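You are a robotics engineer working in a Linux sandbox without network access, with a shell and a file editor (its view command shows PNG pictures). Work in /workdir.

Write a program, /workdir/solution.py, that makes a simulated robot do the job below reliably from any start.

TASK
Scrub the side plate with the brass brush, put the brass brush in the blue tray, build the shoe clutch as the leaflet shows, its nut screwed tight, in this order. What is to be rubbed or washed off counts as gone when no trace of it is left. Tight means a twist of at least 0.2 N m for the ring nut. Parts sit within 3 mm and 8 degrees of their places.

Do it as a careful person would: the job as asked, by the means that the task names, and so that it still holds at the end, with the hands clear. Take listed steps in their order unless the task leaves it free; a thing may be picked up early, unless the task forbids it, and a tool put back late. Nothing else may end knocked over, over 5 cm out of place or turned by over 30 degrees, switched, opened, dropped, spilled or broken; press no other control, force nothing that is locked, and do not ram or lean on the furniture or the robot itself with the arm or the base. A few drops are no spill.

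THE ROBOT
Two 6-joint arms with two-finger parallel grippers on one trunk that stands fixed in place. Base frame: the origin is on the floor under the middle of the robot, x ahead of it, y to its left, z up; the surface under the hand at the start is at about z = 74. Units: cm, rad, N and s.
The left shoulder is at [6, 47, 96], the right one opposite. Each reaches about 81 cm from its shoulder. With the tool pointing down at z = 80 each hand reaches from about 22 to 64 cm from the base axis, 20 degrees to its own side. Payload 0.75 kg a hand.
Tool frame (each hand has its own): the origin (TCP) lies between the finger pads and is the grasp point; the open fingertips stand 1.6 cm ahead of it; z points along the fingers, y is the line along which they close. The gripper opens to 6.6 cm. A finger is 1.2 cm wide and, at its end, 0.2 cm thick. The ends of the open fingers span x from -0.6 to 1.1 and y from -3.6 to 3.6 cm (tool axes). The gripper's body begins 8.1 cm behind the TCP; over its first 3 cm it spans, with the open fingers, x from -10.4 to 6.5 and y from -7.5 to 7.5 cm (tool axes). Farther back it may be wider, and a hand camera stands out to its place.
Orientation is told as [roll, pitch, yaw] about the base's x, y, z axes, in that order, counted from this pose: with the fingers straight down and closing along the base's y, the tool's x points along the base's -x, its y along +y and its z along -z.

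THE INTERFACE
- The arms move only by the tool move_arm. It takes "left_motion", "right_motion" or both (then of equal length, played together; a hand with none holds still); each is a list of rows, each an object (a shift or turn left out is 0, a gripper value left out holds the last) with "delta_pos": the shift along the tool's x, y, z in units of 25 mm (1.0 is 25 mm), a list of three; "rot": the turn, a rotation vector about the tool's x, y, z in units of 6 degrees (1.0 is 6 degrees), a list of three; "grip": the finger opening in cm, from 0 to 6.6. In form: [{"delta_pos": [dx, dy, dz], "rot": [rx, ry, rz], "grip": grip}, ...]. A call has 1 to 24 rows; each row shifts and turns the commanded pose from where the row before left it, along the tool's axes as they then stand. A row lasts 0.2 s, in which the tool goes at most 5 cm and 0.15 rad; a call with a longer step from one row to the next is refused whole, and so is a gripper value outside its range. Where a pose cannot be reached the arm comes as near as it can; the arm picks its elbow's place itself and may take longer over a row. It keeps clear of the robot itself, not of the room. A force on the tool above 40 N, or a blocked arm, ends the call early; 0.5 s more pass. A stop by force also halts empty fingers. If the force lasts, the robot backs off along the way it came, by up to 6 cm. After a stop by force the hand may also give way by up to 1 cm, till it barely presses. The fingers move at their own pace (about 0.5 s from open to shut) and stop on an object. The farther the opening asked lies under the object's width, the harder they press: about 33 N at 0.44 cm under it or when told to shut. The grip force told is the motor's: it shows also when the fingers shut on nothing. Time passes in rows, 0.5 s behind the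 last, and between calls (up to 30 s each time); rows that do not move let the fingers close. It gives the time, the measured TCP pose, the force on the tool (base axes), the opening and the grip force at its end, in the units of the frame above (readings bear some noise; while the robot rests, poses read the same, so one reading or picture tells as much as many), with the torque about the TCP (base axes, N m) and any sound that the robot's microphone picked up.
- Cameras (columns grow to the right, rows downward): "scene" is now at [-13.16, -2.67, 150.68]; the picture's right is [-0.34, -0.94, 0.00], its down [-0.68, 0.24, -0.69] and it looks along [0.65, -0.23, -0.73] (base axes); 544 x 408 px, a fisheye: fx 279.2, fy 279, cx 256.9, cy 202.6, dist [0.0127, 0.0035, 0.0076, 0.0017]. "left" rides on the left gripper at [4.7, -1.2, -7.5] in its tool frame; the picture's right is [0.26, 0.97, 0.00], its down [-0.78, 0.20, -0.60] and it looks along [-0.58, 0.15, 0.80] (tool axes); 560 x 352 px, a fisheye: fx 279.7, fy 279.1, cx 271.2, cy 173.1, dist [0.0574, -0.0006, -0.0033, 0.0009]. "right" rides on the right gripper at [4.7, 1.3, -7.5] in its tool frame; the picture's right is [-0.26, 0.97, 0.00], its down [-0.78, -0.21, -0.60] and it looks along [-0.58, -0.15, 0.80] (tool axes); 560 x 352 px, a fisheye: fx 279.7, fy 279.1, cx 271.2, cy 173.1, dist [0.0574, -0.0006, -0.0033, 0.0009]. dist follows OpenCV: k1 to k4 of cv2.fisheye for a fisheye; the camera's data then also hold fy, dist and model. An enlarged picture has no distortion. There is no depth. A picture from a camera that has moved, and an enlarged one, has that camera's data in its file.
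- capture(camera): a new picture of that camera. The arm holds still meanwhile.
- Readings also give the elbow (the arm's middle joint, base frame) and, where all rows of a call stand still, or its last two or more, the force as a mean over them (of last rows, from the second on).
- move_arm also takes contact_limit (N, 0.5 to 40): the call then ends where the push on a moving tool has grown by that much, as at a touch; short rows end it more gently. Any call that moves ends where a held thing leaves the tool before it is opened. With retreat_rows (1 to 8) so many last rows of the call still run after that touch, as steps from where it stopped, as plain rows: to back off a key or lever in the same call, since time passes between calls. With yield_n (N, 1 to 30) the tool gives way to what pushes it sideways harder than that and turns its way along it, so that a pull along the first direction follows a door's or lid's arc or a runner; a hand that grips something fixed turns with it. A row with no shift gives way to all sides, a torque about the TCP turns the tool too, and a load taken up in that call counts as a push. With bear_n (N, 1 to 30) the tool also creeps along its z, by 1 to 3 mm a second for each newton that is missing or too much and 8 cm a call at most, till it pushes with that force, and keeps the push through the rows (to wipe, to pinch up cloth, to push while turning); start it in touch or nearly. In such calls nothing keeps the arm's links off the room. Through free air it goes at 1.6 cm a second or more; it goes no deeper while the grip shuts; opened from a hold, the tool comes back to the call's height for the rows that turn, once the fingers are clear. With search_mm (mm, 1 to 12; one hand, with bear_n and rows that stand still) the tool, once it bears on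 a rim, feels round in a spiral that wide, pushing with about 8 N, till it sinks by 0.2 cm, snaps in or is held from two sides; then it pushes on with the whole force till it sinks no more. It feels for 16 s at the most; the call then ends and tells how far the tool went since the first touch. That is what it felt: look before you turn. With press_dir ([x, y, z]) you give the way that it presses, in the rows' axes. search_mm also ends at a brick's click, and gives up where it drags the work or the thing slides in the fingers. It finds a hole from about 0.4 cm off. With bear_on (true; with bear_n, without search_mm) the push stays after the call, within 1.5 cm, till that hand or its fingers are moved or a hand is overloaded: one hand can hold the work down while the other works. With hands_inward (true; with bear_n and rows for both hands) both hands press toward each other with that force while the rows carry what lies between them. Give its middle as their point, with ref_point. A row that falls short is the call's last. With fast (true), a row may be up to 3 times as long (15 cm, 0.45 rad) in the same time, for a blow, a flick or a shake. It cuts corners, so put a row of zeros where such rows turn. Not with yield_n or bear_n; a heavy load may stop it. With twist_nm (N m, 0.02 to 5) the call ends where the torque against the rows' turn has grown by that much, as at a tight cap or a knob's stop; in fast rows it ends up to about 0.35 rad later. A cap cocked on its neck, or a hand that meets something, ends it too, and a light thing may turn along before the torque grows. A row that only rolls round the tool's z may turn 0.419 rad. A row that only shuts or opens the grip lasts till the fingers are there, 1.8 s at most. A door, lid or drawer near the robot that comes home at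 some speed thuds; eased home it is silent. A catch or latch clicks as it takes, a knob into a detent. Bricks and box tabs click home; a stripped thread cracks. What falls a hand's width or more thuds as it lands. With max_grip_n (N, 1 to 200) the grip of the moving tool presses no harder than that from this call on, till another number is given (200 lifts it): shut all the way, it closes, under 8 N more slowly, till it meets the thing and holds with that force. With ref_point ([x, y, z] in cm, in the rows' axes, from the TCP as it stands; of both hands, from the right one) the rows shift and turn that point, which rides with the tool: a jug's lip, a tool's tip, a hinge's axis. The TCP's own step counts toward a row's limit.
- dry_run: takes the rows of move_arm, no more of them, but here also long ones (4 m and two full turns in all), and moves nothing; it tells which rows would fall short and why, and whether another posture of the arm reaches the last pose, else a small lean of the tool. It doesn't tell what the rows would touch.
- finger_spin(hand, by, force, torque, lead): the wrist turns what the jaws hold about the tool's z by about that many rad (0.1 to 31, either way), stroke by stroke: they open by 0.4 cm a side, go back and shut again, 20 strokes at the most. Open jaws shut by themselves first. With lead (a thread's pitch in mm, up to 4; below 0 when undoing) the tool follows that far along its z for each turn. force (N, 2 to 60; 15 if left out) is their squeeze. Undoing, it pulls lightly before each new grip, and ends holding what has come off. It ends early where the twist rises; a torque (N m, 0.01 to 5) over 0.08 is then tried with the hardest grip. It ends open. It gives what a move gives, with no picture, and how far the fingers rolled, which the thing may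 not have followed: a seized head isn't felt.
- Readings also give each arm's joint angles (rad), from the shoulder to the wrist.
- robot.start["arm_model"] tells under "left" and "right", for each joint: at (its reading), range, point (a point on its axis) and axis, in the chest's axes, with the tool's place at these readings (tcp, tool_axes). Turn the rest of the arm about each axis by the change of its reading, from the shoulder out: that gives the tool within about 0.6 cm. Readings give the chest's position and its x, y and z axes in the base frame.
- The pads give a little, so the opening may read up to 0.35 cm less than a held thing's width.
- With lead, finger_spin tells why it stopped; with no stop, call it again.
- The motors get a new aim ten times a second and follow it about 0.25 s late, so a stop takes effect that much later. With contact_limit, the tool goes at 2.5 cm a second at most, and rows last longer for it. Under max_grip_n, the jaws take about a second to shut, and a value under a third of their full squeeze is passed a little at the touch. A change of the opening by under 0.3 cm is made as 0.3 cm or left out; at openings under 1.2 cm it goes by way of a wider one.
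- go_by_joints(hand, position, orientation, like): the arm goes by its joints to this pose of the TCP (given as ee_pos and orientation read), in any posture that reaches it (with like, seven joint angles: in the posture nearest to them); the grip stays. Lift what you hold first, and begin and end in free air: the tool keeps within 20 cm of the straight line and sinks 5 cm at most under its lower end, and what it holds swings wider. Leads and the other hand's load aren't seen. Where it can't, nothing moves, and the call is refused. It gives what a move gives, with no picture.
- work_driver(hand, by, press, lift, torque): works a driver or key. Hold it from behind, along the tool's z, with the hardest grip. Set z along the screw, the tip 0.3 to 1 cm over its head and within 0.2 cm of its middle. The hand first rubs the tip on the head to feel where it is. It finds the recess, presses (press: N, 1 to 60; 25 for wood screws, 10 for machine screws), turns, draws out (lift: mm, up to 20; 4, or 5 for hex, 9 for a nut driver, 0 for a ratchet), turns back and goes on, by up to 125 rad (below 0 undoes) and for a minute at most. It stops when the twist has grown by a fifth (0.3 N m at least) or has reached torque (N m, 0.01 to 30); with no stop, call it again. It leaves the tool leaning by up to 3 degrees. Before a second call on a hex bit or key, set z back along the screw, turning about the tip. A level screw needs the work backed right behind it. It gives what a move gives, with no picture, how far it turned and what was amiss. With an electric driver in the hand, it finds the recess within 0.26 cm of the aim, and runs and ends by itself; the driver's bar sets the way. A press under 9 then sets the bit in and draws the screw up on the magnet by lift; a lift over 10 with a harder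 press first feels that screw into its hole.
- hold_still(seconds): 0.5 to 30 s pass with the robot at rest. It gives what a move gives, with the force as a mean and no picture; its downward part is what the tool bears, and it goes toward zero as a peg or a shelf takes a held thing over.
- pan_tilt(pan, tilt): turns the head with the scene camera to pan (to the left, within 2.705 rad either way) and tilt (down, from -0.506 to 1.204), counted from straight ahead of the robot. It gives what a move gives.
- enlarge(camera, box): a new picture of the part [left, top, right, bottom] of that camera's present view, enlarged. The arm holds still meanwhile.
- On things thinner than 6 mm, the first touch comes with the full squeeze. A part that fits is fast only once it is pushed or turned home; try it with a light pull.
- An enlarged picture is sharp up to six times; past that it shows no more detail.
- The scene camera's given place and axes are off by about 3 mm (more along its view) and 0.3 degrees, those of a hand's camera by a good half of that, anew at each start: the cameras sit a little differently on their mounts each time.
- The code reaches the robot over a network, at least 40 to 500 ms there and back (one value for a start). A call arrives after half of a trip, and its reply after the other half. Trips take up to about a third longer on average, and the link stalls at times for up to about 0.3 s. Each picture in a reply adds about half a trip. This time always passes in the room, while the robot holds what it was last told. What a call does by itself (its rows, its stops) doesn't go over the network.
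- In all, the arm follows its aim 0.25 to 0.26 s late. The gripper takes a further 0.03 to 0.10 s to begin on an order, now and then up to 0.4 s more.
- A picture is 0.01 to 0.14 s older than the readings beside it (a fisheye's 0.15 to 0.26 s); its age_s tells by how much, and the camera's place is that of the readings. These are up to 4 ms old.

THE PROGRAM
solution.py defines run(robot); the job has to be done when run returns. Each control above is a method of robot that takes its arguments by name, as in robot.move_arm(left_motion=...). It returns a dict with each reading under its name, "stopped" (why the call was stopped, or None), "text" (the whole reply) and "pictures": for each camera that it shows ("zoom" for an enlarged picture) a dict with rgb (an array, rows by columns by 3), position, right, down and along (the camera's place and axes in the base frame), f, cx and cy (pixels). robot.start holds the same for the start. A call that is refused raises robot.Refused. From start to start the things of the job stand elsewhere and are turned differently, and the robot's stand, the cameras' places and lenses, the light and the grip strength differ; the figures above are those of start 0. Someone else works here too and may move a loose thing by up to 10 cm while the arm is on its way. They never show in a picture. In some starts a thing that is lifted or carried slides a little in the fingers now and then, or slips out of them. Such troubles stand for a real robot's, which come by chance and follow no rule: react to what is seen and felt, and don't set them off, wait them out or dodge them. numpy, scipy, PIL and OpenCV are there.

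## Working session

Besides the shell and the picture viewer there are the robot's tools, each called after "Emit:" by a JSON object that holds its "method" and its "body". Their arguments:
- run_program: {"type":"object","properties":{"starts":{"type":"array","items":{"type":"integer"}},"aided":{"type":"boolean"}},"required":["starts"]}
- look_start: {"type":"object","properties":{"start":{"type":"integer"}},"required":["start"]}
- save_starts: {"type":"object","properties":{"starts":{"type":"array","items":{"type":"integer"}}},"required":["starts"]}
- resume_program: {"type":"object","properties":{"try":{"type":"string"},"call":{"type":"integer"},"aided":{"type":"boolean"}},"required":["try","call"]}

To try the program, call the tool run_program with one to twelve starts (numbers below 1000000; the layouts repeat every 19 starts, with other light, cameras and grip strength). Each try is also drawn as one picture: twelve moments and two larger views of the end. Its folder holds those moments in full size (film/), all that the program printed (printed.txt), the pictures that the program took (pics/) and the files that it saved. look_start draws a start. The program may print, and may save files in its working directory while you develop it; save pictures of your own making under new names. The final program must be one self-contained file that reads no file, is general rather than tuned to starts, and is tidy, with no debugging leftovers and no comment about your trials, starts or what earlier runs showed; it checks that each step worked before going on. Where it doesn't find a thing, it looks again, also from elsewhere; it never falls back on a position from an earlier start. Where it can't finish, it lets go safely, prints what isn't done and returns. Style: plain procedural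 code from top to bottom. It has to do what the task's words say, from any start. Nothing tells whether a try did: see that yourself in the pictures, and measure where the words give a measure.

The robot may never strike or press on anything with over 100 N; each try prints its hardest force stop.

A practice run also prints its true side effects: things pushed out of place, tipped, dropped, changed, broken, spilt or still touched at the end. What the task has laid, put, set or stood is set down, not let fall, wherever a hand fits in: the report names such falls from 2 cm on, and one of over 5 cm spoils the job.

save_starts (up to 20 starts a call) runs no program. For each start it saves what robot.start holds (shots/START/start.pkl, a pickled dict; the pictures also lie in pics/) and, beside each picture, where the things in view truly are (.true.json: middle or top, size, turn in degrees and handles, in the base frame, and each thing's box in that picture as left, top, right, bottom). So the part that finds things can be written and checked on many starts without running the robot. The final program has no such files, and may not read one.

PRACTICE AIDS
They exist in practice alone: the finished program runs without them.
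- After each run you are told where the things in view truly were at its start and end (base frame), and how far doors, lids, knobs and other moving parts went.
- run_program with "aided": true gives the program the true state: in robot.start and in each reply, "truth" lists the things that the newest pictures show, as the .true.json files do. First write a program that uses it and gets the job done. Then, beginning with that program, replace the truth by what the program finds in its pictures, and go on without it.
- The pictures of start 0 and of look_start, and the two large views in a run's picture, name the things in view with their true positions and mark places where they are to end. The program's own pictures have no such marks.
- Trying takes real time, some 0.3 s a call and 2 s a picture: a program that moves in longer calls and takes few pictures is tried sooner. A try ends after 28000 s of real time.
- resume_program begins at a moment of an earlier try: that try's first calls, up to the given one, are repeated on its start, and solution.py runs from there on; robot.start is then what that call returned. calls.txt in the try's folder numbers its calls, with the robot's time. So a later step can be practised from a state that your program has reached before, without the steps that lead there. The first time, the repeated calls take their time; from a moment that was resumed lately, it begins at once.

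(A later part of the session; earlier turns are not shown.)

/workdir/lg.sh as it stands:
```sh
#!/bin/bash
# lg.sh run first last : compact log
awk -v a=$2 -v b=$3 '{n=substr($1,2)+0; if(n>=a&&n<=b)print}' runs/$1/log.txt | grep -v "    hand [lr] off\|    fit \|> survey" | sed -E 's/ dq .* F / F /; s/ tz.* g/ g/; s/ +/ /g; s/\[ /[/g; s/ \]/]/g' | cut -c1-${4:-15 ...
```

View /workdir/runs/019_start120/film.png

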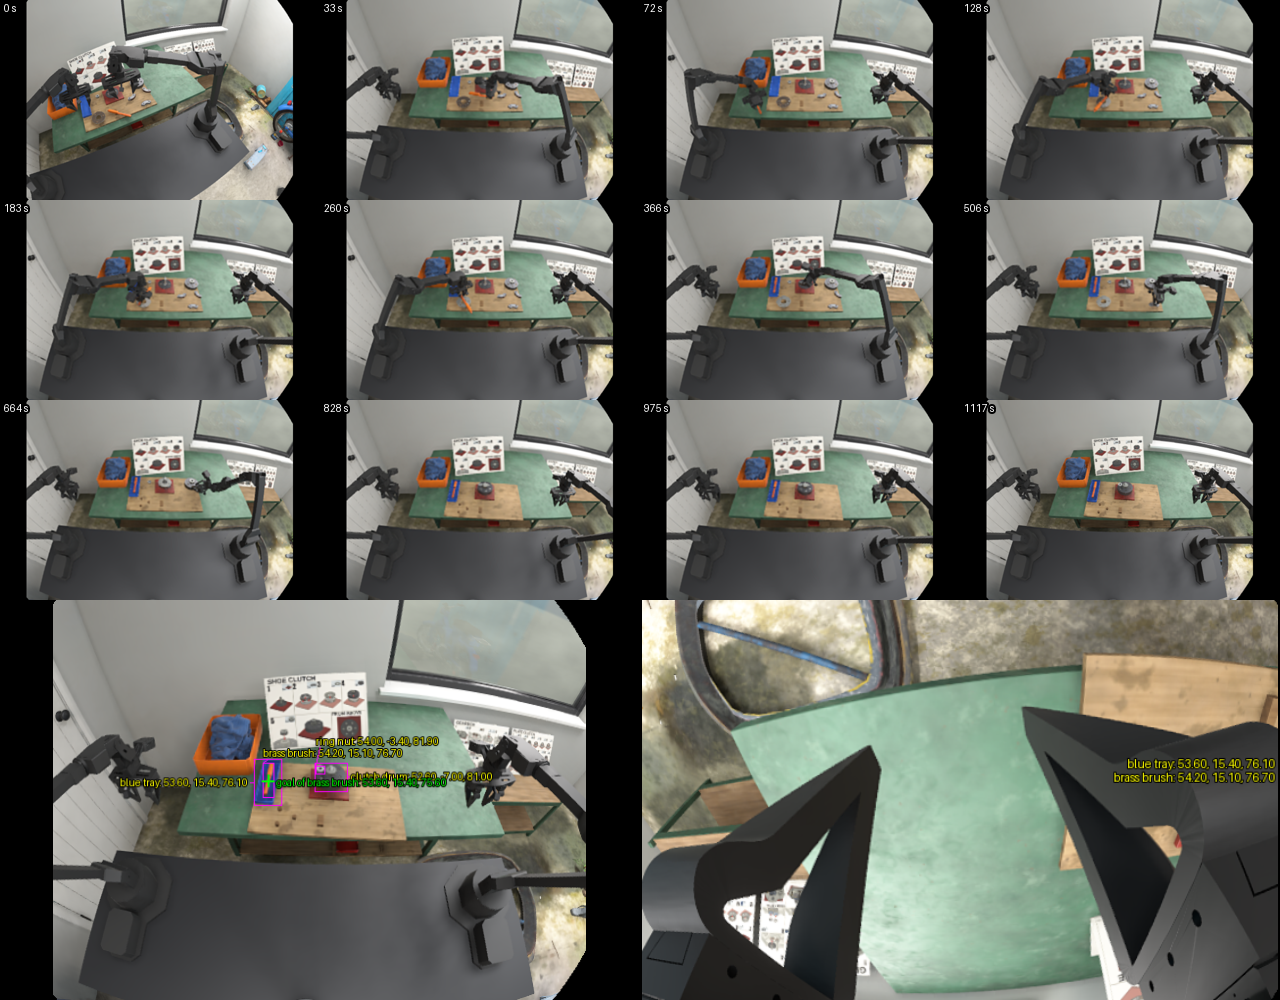

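```bash
cd /workdir; wc -l src/*.py; ./lg.sh 019_start120 486 530 220 | head -120
```

```text
   106 src/a_base.py
   170 src/b_shapes.py
   220 src/c_vision.py
   254 src/d_arm.py
   362 src/e_survey.py
   352 src/f_plan.py
   365 src/g_hands.py
   118 src/h_scrub.py
   331 src/i_build.py
    55 src/y_main.py
  2333 total
[486 739] move l 3 to [44.16 2.06 79.59] by [-2.68 0.97 2.53] err [0.01 0.09 0.05] F [6. -11. -9.] w4.06 e1.43 s0 g0.0 
[486 739] plan_move nut 2.5
[486 739] -> plan_move right merit 1.35 p40>p40 to [58.36 -6.83 84.4] yaw 21 goal True cpu2.3
[486 739] take right nut
[487 746] move l 16 to [28. 44. 98.] by [-16.17 41.85 18.36] err [-0.22 -0.27 0.27] F [8. -2. 0.] w4.06 e2.06 s-30 g0.1 
[487 746] reach_for right nut
[488 750] move r 15 to [43.8 0.46 80.72] by [16.01 44.71 -17.94] err [-0.17 0.41 -0.73] F [-7. -12. 4.] w4.32 e1.09 s4 g0.0 
[490 751] move r 3 to [46.09 0.02 78.97] by [2.46 -0.85 -1.52] err [-0.02 -0.02 -0.14] F [-8. -13. 4.] w4.32 e1.05 s5 g0.0 
[492 753] move r 2 to [47.42 0.34 77.27] by [1.34 0.34 -1.56] err [0.1 -0.12 0.06] F [-8. -12. 5.] w4.32 e0.98 s6 g0.0 
[495 757] move r 6 to [47.58 0.31 79.87] by [0. 0. 2.5] err [-0.09 -0.22 0.11] F [10. 15. -9.] w2.67 e0.99 s6 g28.9 
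[496 757] -> take w 2.67 of 2.81 in hand d [-0.99 0.34 -1.05] r [-3.7 13.3 -2.4] cpu1.1
[496 757] approach_holder right
[497 761] move r 6 to [53.56 -5.79 88.73] by [6.07 -5.88 8.75] err [-0.02 -0.05 0.12] F [11. 11. -7.] w2.67 e1.33 s3 g29.0 
[498 761] NUT z12.99 [('ring nut', [53.4, -4.9, 87.3], -166.0, 13), ('drive plate ', [58.5, -7.0, 80.1], -90.0, 0)]
[499 765] move r 4 to [57.95 -7.17 87.12] by [5.13 -2.15 -1.62] err [-0.44 0.2 -0.47] F [-15. -10. 8.] w2.67 e1.30 s5 g29.4 
[500 765] NUT z11.06 [('ring nut', [58.3, -6.9, 85.2], -154.0, 23), ('drive plate ', [58.5, -7.0, 80.1], -90.0, 0)]
[500 765] slip_over right 9.8 0.7
[501 768] move r 5 to [58.06 -7.12 85.66] by [0.72 -0.14 -0.85] err [-0.02 0.52 0.66] F [-16. -11. 10.] w2.67 e1.25 s6 g28.8 
[502 768] NUT z12.15 [('ring nut', [58.6, -6.8, 85.2], -164.0, 25), ('drive plate ', [58.5, -7.0, 80.1], -90.0, 0)]
[502 768] misfit z10.20 [-1.33 -0.88 1.95] r [3.2 -19.3 -1.6]
[503 772] move r 9 to [58.95 -5.74 84.05] by [0.9 0.83 -2.29] err [0.32 0.73 1.38] F [-0. 0. 11.] w2.64 e0.91 s9 g29.0 
[504 772] NUT z12.23 [('ring nut', [59.9, -5.7, 84.4], -169.0, 47), ('drive plate ', [58.5, -7.0, 80.1], -90.0, 0)]
[504 772] misfit z10.20 [0.82 1.01 2.03] r [-0.4 2. 2.1]
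[505 775] move r 5 to [58.89 -6.39 83.56] by [-0.74 -1.01 -2.01] err [0.61 0.63 1.94] F [8. 9. 17.] w2.67 e1.01 s8 g29.0 
[506 775] NUT z11.69 [('ring nut', [59.8, -5.8, 84.5], -172.0, 48), ('drive plate ', [58.5, -7.0, 80.1], -90.0, 0)]
[506 775] misfit z10.20 [0.6 0.5 1.49] r [-0.2 0.6 0.1]
[507 778] move r 5 to [58.9 -6.09 84.04] by [-0.59 -0.5 -1.48] err [0.16 -0.04 1.11] F [2. 4. 22.] w2.61 e1.08 s7 g28.7 
[508 778] NUT z11.24 [('ring nut', [59.3, -6.1, 84.9], -176.0, 53), ('drive plate ', [58.5, -7.0, 80.1], -90.0, 0)]
[508 778] misfit z10.20 [0.16 0.12 1.04] r [0.1 -0.5 -0.4]
[509 780] move r 5 to [58.83 -6.19 84.1] by [-0.18 -0.12 -1.05] err [0.14 0.15 0.98] F [-3. 2. 27.] w2.61 e1.09 s7 g28.8 
[510 780] NUT z10.23 [('ring nut', [59.2, -6.0, 84.9], 177.0, 56), ('drive plate ', [58.5, -7.0, 80.1], -90.0, 0)]
[510 780] misfit z10.20 [-0.08 -0.61 0.03] r [17.1 4.6 -4.7]
[510 780] sink right 0.2
[511 783] move r 4 to [58.94 -6.03 83.95] by [0. -0. -1.13] err [0.07 0.23 0.87] F [-10. -5. 34.] w2.51 e1.09 s7 g28.9 
[512 783] NUT z9.98 [('ring nut', [59.2, -5.9, 84.9], 170.0, 60), ('drive plate ', [58.5, -7.0, 80.1], -90.0, 0)]
[512 783] misfit z9.10 [0.21 -0.31 0.88] r [17.3 3.6 -3.8]
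[513 785] move r 1 to [58.95 -5.8 85.32] by [0. 0. 0.5] err [-0.09 -0.01 -0.46] F [13. 14. 6.] w2.48 e1.09 s7 g28.7 
[514 787] move r 8 to [58.63 -5.7 84.68] by [-0.24 0.12 -0.19] err [-0.35 0.46 0.12] F [-15. -9. 30.] w2.51 e0.97 s8 g28.9 
[515 787] NUT z11.55 [('ring nut', [58.6, -5.3, 84.9], 160.0, 72), ('drive plate ', [58.5, -7.0, 80.1], -90.0, 0)]
[515 787] misfit z10.20 [-0.02 1.02 1.35] r [0.1 0.1 3.1]
[516 790] ! move_arm stopped in row 6 (right hand): the force on the tool passed its limit at 40 N (the readings are from after the stop); the commanded pose is now the measured one 
[516 790] move r 5 to [58.42 -6.34 83.55] by [0.06 -1.03 -1.35] err [-0.2 0.82 1.34] F [-2. -3. 1.] w2.51 e0.99 s8 g29.5 STOP
[516 790] slip_over FAILED the right arm did not get through: stopped in row 6 (right hand): the force on the tool passed its limit at 40 N (the readings are from after the stop); the commanded pose is now the measured o
[516 790] fit_nut FAILED the right arm did not get through: stopped in row 6 (right hand): the force on the tool passed its limit at 40 N (the readings are from after the stop); the commanded pose is now the measured one
[516 790] FAILED STEP fit_next_part Failed('the right arm did not get through: stopped in row 6 (right hand): the force on the tool passed its limit at 40 N (the readings are from after the stop); the commanded pose is n
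[516 790] free_hand left
[516 790] free_hand right
[517 792] move r 4 to [58.22 -5.52 85.89] by [0. 0. 1.] err [-0.08 -0.02 -1.01] F [9. 7. 5.] w2.51 e0.99 s8 g29.1 
[517 792] set_aside right
[517 792] put_down right
[518 795] ! move_arm stopped in row 10 (right hand): the arm was blocked (hand on something outside); the commanded pose is now the measured one 
[518 795] move r 13 to [47.38 0.41 76.62] by [-10.76 5.95 -8.26] err [6.36 -7.28 8.37] F [1. 2. 1.] w2.48 e0.92 s6 g28.6 STOP
[518 795] put_down FAILED the right arm did not get through: stopped in row 10 (right hand): the arm was blocked (hand on something outside); the commanded pose is now the measured one
[518 795] set_aside FAILED the right arm did not get through: stopped in row 10 (right hand): the arm was blocked (hand on something outside); the commanded pose is now the measured one
[519 797] move r 4 to [53.74 -6.87 85.99] by [0. 0. 1.] err [-0.14 -0.18 -1.05] F [13. 10. 0.] w2.48 e0.92 s6 g28.6 
[519 797] set_aside right
[519 797] put_down right
[520 799] ! move_arm stopped in row 9 (right hand): the arm was blocked (hand on something outside); the commanded pose is now the measured one 
[520 799] move r 10 to [47.38 0.41 76.62] by [-6.22 7.46 -8.32] err [5.68 -7.64 8.35] F [-2. -2. 2.] w2.48 e0.94 s5 g28.8 STOP
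[520 799] put_down FAILED the right arm did not get through: stopped in row 9 (right hand): the arm was blocked (hand on something outside); the commanded pose is now the measured one
[520 799] set_aside FAILED the right arm did not get through: stopped in row 9 (right hand): the arm was blocked (hand on something outside); the commanded pose is now the measured one
[521 801] move r 4 to [53.06 -7.23 85.97] by [0. 0. 1.] err [-0.17 -0.25 -0.96] F [18. 16. -5.] w2.48 e0.93 s5 g28.9 
[521 801] set_aside right
[521 801] put_down right
[522 804] ! move_arm stopped in row 9 (right hand): the force on the tool passed its limit at 43 N (the readings are from after the stop); the commanded pose is now the measured one 
[522 804] move r 10 to [47.38 0.41 76.62] by [-5.51 7.89 -8.39] err [5.53 -6.51 8.38] F [15. 18. -2.] w2.48 e0.93 s6 g28.8 STOP
[522 804] put_down FAILED the right arm did not get through: stopped in row 9 (right hand): the force on the tool passed its limit at 43 N (the readings are from after the stop); the commanded pose is now the measured on
[522 804] set_aside FAILED the right arm did not get through: stopped in row 9 (right hand): the force on the tool passed its limit at 43 N (the readings are from after the stop); the commanded pose is now the measured o
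[522 804] let_go right 0.8
[524 807] move r 3 to [50.61 -5.99 88.15] by [-2.28 0.11 3.15] err [-1.06 -1.43 -1.86] F [12. 15. -4.] w3.27 e1.04 s3 g0.2 
[525 812] move r 21 to [28. -44. 98.] by [-21.55 -36.58 11.71] err [-1.31 -0.24 -0.97] F [1. 1. 4.] w3.27 e2.05 s-30 g0.0 
[525 812] survey
[528 812] find_on_holder nut
[528 812] fit_above
[528 812] -> fit_above None cpu0.1
[528 812] ===== fit_next_part
[528 812] find_on_holder nut
[529 812] fit_above
[529 812] -> fit_above None cpu0.1
[529 812] fit_nut
[529 812] plan_move nut 2.5
[529 812] -> plan_move left merit -1.12 p48f>p40 to [52.46 -6.89 84.4] yaw 37 goal True cpu6.6
[529 812] fit_nut FAILED no hand can take the nut where it is to go
[529 812] FAILED STEP fit_next_part Failed('no hand can take the nut where it is to go')
[529 812] free_hand left
[529 812] free_hand right
[529 812] survey
```

```bash
cd /workdir; cat src/i_build.py
```

```text
# ---------------------------------------------------------------- building the clutch

SHAFT_STEP, THREAD_PITCH, NUT_OPENING = 8.04, 0.175, 4.6
TIGHT = 0.2  # N m
PAD_FRICTION = 0.3  # N m; at about this twist the pads slip on the nut, and may ride off it
twists, growth = [], []  # the twist of each stroke while the nut runs free, and how much more it is near its seat


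def at_height(goal, z):
    return raised_by(goal, pose_of("holder")[2, 3] + z - goal[2, 3])


def misfit(name, goal):
    """How far beside and how far above their places the holes of a part are, at the worst."""
    holes = HOLES[world[name][0]["name"]]
    error = apply(pose_of(name), holes) - apply(goal, holes)
    return norm(error[:, :2], axis=1).max(), error[:, 2].max()


def hover(robot, hand, goal, look, tolerance):
    """Bring the load to a pose in free air, correcting by sight till its holes are in line."""
    for _ in range(5):
        settle(robot, hand, load_to(hand, goal))
        look()
        if misfit(arms[hand]["holds"], goal)[0] < tolerance:
            break


def sink(robot, hand, goal, look, in_line=np.inf):
    """Lower the load straight down, then if need be, and if it is so nearly in line, toward the goal and harder.

    Gives whether it went down."""
    name = arms[hand]["holds"]
    for harder in (False, True):
        above = (pose_of(name) - goal)[2, 3]
        aim = raised_by(goal, max(above - 0.9, -0.3)) if harder else raised_by(pose_of(name), -above)
        follow(robot, hand, straight(tool_pose(hand), load_to(hand, aim), 0.35))
        look()
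        beside, above = misfit(name, goal)
        if above < 0.3 or beside > in_line:
            break
    return above < 0.3


def slip_over(robot, hand, goal, top, depth, look, tolerance=0.07):
    """Bring the holes of the load over pins that end at height top, and so deep onto them.

    If it drifts aside as it sinks, the next try starts from the other side."""
    name, lead = arms[hand]["holds"], O
    centre = np.mean(HOLES[world[name][0]["name"]], 0)
    for _ in range(5):
        hover(robot, hand, shifted(at_height(goal, top + 0.4), lead), look, tolerance)
        start = pose_of(name)
        if sink(robot, hand, at_height(goal, top - depth), look, 0.2):
            return
        drift = apply(pose_of(name) - start, centre) * [1, 1, 0]
        lead = (lead - unit(drift) * min(norm(drift), 0.18)) / 2
        follow(robot, hand, [raised_by(tool_pose(hand), 0.5)])
    raise Failed(f"the {name} does not go on")


def approach_holder(robot, hand, goal):
    travel(robot, hand, viewpoint(hand, load_to(hand, goal)))
    look_at(robot, hand, "holder", 2.5)
    travel(robot, hand, load_to(hand, goal))
    look_at(robot, hand, "holder", 0.8)


def check_seat(robot, hand, name, seat):
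    """Look whether a part that was let go lies in its seat, and count it as built if so."""
    count_as_built(name, seat)
    picture = hand_picture(robot, hand, middle_of("holder"), 7)
    seen, _ = fit(picture, world["holder"][0], [pose_of("holder")], 0.8, (), (0.5, 0.05))
    count_as_loose(name)
    picture = seen_from(picture, pose_of("holder") @ inverse(seen) @ camera_pose(picture))
    world[name] = (LOOSE[name], see_thing(picture, hand, name, 0.8))
    beside, above = misfit(name, seat)
    if beside > 0.2 or not -0.5 < above < 0.2:
        raise Failed(f"the {name} lies {beside:.1f} cm beside and {above:.1f} cm above its seat")
    count_as_built(name, seat)


def fit_shoe(robot, name):
    hand, goal = fetch(robot, name, [raised_by(seat, 0.6) for seat in seats_for(name)], GRASPS["shoe"], 3.0)

    def finger_room():
        return hand_gaps(load_to(hand, goal)[None], arms[hand]["width"], [(HOLDER, pose_of("holder"))])[0][0]

    def look():
        look_at(robot, hand, "holder")
        if misfit(name, goal)[1] > 0.5 and finger_room() < -0.22:
            raise Failed(f"the {name} has slid so that a finger would meet the shaft")

    def would_drop_home():
        return misfit(name, goal)[0] < 0.12 and finger_room() > -0.12

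    approach_holder(robot, hand, at_height(goal, PIN_TOP + 1.3))
    slip_over(robot, hand, goal, PIN_TOP, 0.7, look)
    if not any(sink(robot, hand, goal, look) or tries and would_drop_home() for tries in range(3)):
        raise Failed(f"the {name} does not go on its second pin")
    let_go(robot, hand, 0.7)
    check_seat(robot, hand, name, at_height(goal, DISC_TOP))


def rub_plate_home(robot):
    """Slide a plate that lies on the ends of the pins about under the fingertips, wider at each try, till its holes find them."""
    pose = pose_of("plate")
    seat = min((on_holder(PIN_TOP, a) for a in (0, 120, 240)), key=lambda seat: norm(seat - pose))
    shift, yaw = (seat - pose)[:3, 3] * [1, 1, 0], wrap(yaw_of(seat) - yaw_of(pose))
    ease = {hand: np.minimum(*(grasp_ease(hand, "plate", place, FINGERTIPS_ON_PLATE) for place in (pose, seat))) for hand in HANDS}
    hand, k = max(itertools.product(HANDS, range(len(ease["left"]))), key=lambda way: ease[way[0]][way[1]] - FINGERTIPS_ON_PLATE["cost"][way[1]])
    if ease[hand][k] < -0.3:
        raise Failed("no hand can reach the plate on the pins")
    tool = raised_by(reach_for(robot, hand, "plate", some(FINGERTIPS_ON_PLATE, k)), -0.3)
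    pressing, path = raised_by(tool, feel_down(robot, hand, tool) - 0.4), []
    widest = np.clip(0.3 * sum(len(arm["tried"]) for arm in arms.values()), 0.9, 1.6)
    for share in np.linspace(0, 1, 72):
        lined_up, sway = min(6 * share, 1), widest * np.sin(np.pi * share)
        turned = turned_about(pressing, middle_of("plate"), (lined_up * yaw + sway * rad(8) * np.sin(27 * share)) * UP)
        path.append(shifted(turned, lined_up * shift + polar(sway, 6 * 360 * share)))
    follow(robot, hand, path)
    let_go(robot, hand, 0)
    check_seat(robot, hand, "plate", at_height(seat, PLATE_SEAT))


def fit_plate(robot):
    """Bring the tipped plate over the shaft and onto the pin beside the fingers; let go, it drops on the others."""
    if norm((middle_of("plate") - middle_of("holder"))[:2]) < 1.8 and lean_of(pose_of("plate")) < rad(20):
        return rub_plate_home(robot)
    hand, seat = fetch(robot, "plate", [on_holder(SHAFT_TOP + 1, a) for a in (0, 120, 240)], GRASPS["plate"], 0.5)
    outward = unit(apply(seat @ inverse(arms[hand]["in_hand"]), TIP) * [1, 1, 0] - seat[:3, 3] * [1, 1, 0])
    pin = max(apply(seat, HOLES["plate"]), key=lambda hole: hole @ outward)
    goal = turned_about(seat, pin, rad(PLATE_TIP) * np.cross(UP, outward))

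    def look():
        look_at(robot, hand, "holder")

    approach_holder(robot, hand, at_height(goal, SHAFT_TOP + 1.5))
    hover(robot, hand, at_height(goal, SHAFT_TOP + 0.8), look, 0.3)
    go(robot, hand, load_to(hand, at_height(goal, PIN_TOP + 2)))
    look()
    slip_over(robot, hand, goal, PIN_TOP + (goal - seat)[2, 3], 0.5, look)
    let_go(robot, hand, 0.7)
    check_seat(robot, hand, "plate", at_height(seat, PLATE_SEAT))


def fit_drum(robot):
    """The drum hides the shaft from the hand that holds it, so the other hand watches from the side.

    The arm cannot raise it out there, so it comes from above and from the shoulder's side, and only sinks."""
    hand, goal = fetch(robot, "drum", [on_holder(DRUM_SEAT, a) for a in range(0, 360, 10)], GRASPS["drum"], 9.0)
    watcher, inward = other(hand), polar(-1, np.degrees(bearing(hand, goal[:3, 3])))

    def look(reach=0.6):
        check_load(hand)
        picture = hand_picture(robot, watcher, middle_of("drum"), 9)
        arms[hand]["in_hand"] = inverse(tool_pose(hand)) @ see_thing(picture, watcher, "drum", reach)
        carry_along(hand)

    def over_shaft(short, height):
        return load_to(hand, shifted(at_height(goal, SHAFT_TOP + height), short * inward))

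    stations = [] if is_on_shaft("drum") else [(0.7, 3.0), (0.2, 2.0), (0, 1.2), (0, 0.6)]
    if stations:
        travel(robot, hand, over_shaft(2.5, 4.0))
    aim_camera(robot, watcher, middle_of("holder") + 3 * UP, rad(20), 29)
    for reach in (3.0, 0.4):
        look_at(robot, watcher, "holder", reach)
    look(2.5 if stations else 1.0)
    for short, height in stations:
        go(robot, hand, over_shaft(short, height))
        look(0.9)
    for z in (SHAFT_TOP - 1.0, SHAFT_STEP - 1.0, DRUM_SEAT + 1.8, DRUM_SEAT):
        if (pose_of("drum") - at_height(goal, z))[2, 3] > 0 and not any(sink(robot, hand, at_height(goal, z), look) for _ in range(4)):
            break
    if not is_on_shaft("drum"):
        raise Failed("the drum does not go on")
    let_go(robot, hand)
    check_seat(robot, watcher, "drum", goal)


def fit_nut(robot):
    """Set the nut on the end of the shaft, till it rests on the thread.

    Its faces look alike, but only one takes the thread; upside down, it slides on down to the drum."""
    if is_on_shaft("nut") and middle_of("nut")[2] < on_holder(THREAD_TOP)[2, 3]:
        world["nut"] = (NUT, posed_at(NUT, middle_of("nut"), OVERTURNED))
        done.add("finding the nut's top")
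    either_way = "finding the nut's top" not in done and lean_of(pose_of("nut")) > rad(60)
    ways = (UPRIGHT, OVERTURNED) if either_way else (UPRIGHT,)
    goals = [on_holder(THREAD_TOP + NUT_HEIGHT / 2, a) @ posed_at(NUT, O, way) for a in range(0, 360, 10) for way in ways]
    hand, goal = fetch(robot, "nut", goals, GRASPS["nut"], 2.5)
    if goal[2, 2] < 0:
        flip = posed_at(NUT, NUT["middle"], OVERTURNED)
        goal, arms[hand]["in_hand"] = goal @ flip, arms[hand]["in_hand"] @ flip
        carry_along(hand)

    def look():
        look_at(robot, hand, "holder")

    approach_holder(robot, hand, at_height(goal, SHAFT_TOP + 1.6))
    slip_over(robot, hand, goal, SHAFT_TOP, 0.7, look)
    let_go(robot, hand)
    check_seat(robot, hand, "nut", goal)


def fit_next_part(robot):
    """The shoe nearest to the holder comes first, and before that one that was lost from sight there."""
    def distance(name):
        if name in world:
            return norm(middle_of(name) - middle_of("holder"))
        return 0 if name in last_seen and is_by_holder(LOOSE[name], last_seen[name]) else np.inf

    name = min((name for name in LOOSE if name not in built and seats_for(name)), key=distance)
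    search_for(robot, name)
    if name in SHOES and name not in built:
        fit_shoe(robot, name)
    elif name not in built:
        {"plate": fit_plate, "drum": fit_drum, "nut": fit_nut}[name](robot)


def best_stroke(nut):
    """The hand and grasp with the most room to turn the nut, and four yaws of the nut along their stroke."""
    yaws, strokes = rad(np.arange(-270, 270, 3)), []
    poses = np.array([frame(nut[:3, 3], rot_z(yaw)) for yaw in yaws])
    things = things_near(nut[:3, 3], 30, but=["nut"])
    for hand, (grasp, _, _) in itertools.product(HANDS, pinches(0.5 * UP, polar(1, 0), 0, (33, 40, 45, 50, 55))):
        fingers, body = hand_gaps(poses @ grasp, OPEN, things)
        elbow = joints_for(hand, as_read(hand, poses @ grasp))[:, 2]
        free = (joint_room(hand, poses @ grasp) > 0.03) & (elbow > 0.6) & (fingers > 0.2) & (body > 1.5)
        for is_free, run in itertools.groupby(range(len(yaws)), free.__getitem__):
            run = yaws[list(run)]
            if is_free and len(run) > 5:
                stations = run.mean() + min(np.ptp(run), rad(96)) * np.linspace(0.5, -0.5, 4)
                strokes.append((min(len(run), 50) - 10 * grasp[2, 2] - 10 * (grasp[2, 0] > 0), hand, grasp, stations))
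    if not strokes:
        raise Failed("no hand can turn the nut")
    return max(strokes, key=lambda stroke: stroke[0])[1:]


def turn_nut_down(robot, heights):
    """Turn the nut stroke by stroke about its own axis, noting its height, till the pads slip on it at its seat.

    Gives by how much the twist has grown there."""
    hand, grasp, yaws = best_stroke(on_holder(NUT_SEAT))
    arm, errors = arms[hand], {}

    def tool(yaw, rise=0.0):
        return frame(on_holder(heights[-1] + rise)[:3, 3], rot_z(yaw)) @ grasp

    def swing(stations, rise):
        """The way round the nut by these yaws; the arm's error differs from one to the next."""
        marks, path = [arm["read"] @ inverse(grasp)], []
        for yaw in stations:
            arm.update(errors.get(yaw, {}))
            marks.append(as_read(hand, tool(yaw, rise)) @ inverse(grasp))
        for start, end in zip(marks, marks[1:]):
            count = rows_between(start, end, swing=0.135)
            path += [as_true(hand, between(start, end, k / count) @ grasp) for k in range(1, count + 1)]
        return path

    def look(yaw, reach):
        """Note the arm's error at a yaw; a change of it means that the holder has crept, and holds for all yaws."""
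        picture = look_at(robot, hand, "holder", reach)
        if yaw in errors:
            creep = arm["offset"] - errors[yaw]["offset"]
            errors.update({key: dict(error, offset=error["offset"] + creep) for key, error in errors.items()})
        errors[yaw] = dict(offset=arm["offset"], twist=arm["twist"])
        return picture

    def measure(picture, span):
        """How much higher than expected the nut is seen."""
        found = fit_above(picture, NUT, on_holder(heights[-1]), np.arange(-span, span + 0.01, 0.025))
        return found[0] if found else 0.0

    park(robot, other(hand))
    travel(robot, hand, backed_off(tool(yaws[0]), 3.5), NUT_OPENING)
    look_at(robot, hand, "holder", 2.5)
    go(robot, hand, tool(yaws[0], 0.9))
    rises = []
    for yaw in yaws:
        move(robot, hand, swing([yaw], 0.9))
        rises.append(measure(look(yaw, 1.5), 1.2))
    if heights[-1] > THREAD_TOP - 0.15 and abs(np.median(rises)) > 0.5:
        raise Failed("the nut does not rest on the thread")
    heights[-1] = max(heights[-1] + np.median(rises), NUT_SEAT)
    stations, turned, misses = yaws, 0.0, 0
    while len(growth) < 16 and not (len(growth) > 5 and min(growth[-4:]) > 0.22):
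        move(robot, hand, swing(stations[::-1][1:], 0.0))
        heights[-1] = max(heights[-1] + 0.5 * measure(look(stations[0], 0.9), 0.3), NUT_SEAT)
        for _ in range(3):
            if norm((tool_pose(hand) - tool(stations[0]))[:3, 3]) > 0.2:
                follow(robot, hand, [tool(stations[0])])
                look(stations[0], 0.6)
        set_grip(robot, hand, 0)
        if 2.2 < arm["width"] < 3.1:
            advance = THREAD_PITCH * np.ptp(stations) / (2 * np.pi)
            follow(robot, hand, swing(stations[1:], -advance - 0.05))
            turned, twist = turned + advance, arm["torque"][2]
            heights.append(max(heights[-1] - advance, NUT_SEAT))
            world["nut"] = (NUT, on_holder(heights[-1]))
            if heights[-1] < NUT_SEAT + 0.3 and twists:
                has_ridden_off = arm["width"] < 2 and heights[-2] < NUT_SEAT + 0.15
                growth.append(PAD_FRICTION if has_ridden_off else twist - np.median(twists))
            else:
                twists.append(twist)
        else:
            misses += 1
        set_grip(robot, hand, NUT_OPENING)
        if misses > 3:
            raise Failed("the fingers miss the nut")
        if turned > 2.5 or turned > 0.5 and heights[-1] > THREAD_TOP - 0.2:
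            raise Failed("the nut does not come down the thread")
        stations = yaws[2:] if growth and growth[-1] > 0.13 and heights[-1] < NUT_SEAT + 0.15 else yaws
    let_go(robot, hand, 0.4)
    return sorted(growth)[-2]


def screw_nut(robot):
    """While it is turned the nut counts as loose; after a trouble it stays so unless it has taken the thread."""
    heights = [built["nut"][1][2, 3]]
    count_as_loose("nut")
    try:
        if turn_nut_down(robot, heights) < TIGHT:
            doubts.append("the nut is down on the drum, but the twist was not felt to grow enough")
        done.add("tightening")
    finally:
        if heights[-1] < THREAD_TOP - 0.2:
            count_as_built("nut", on_holder(heights[-1]))
```

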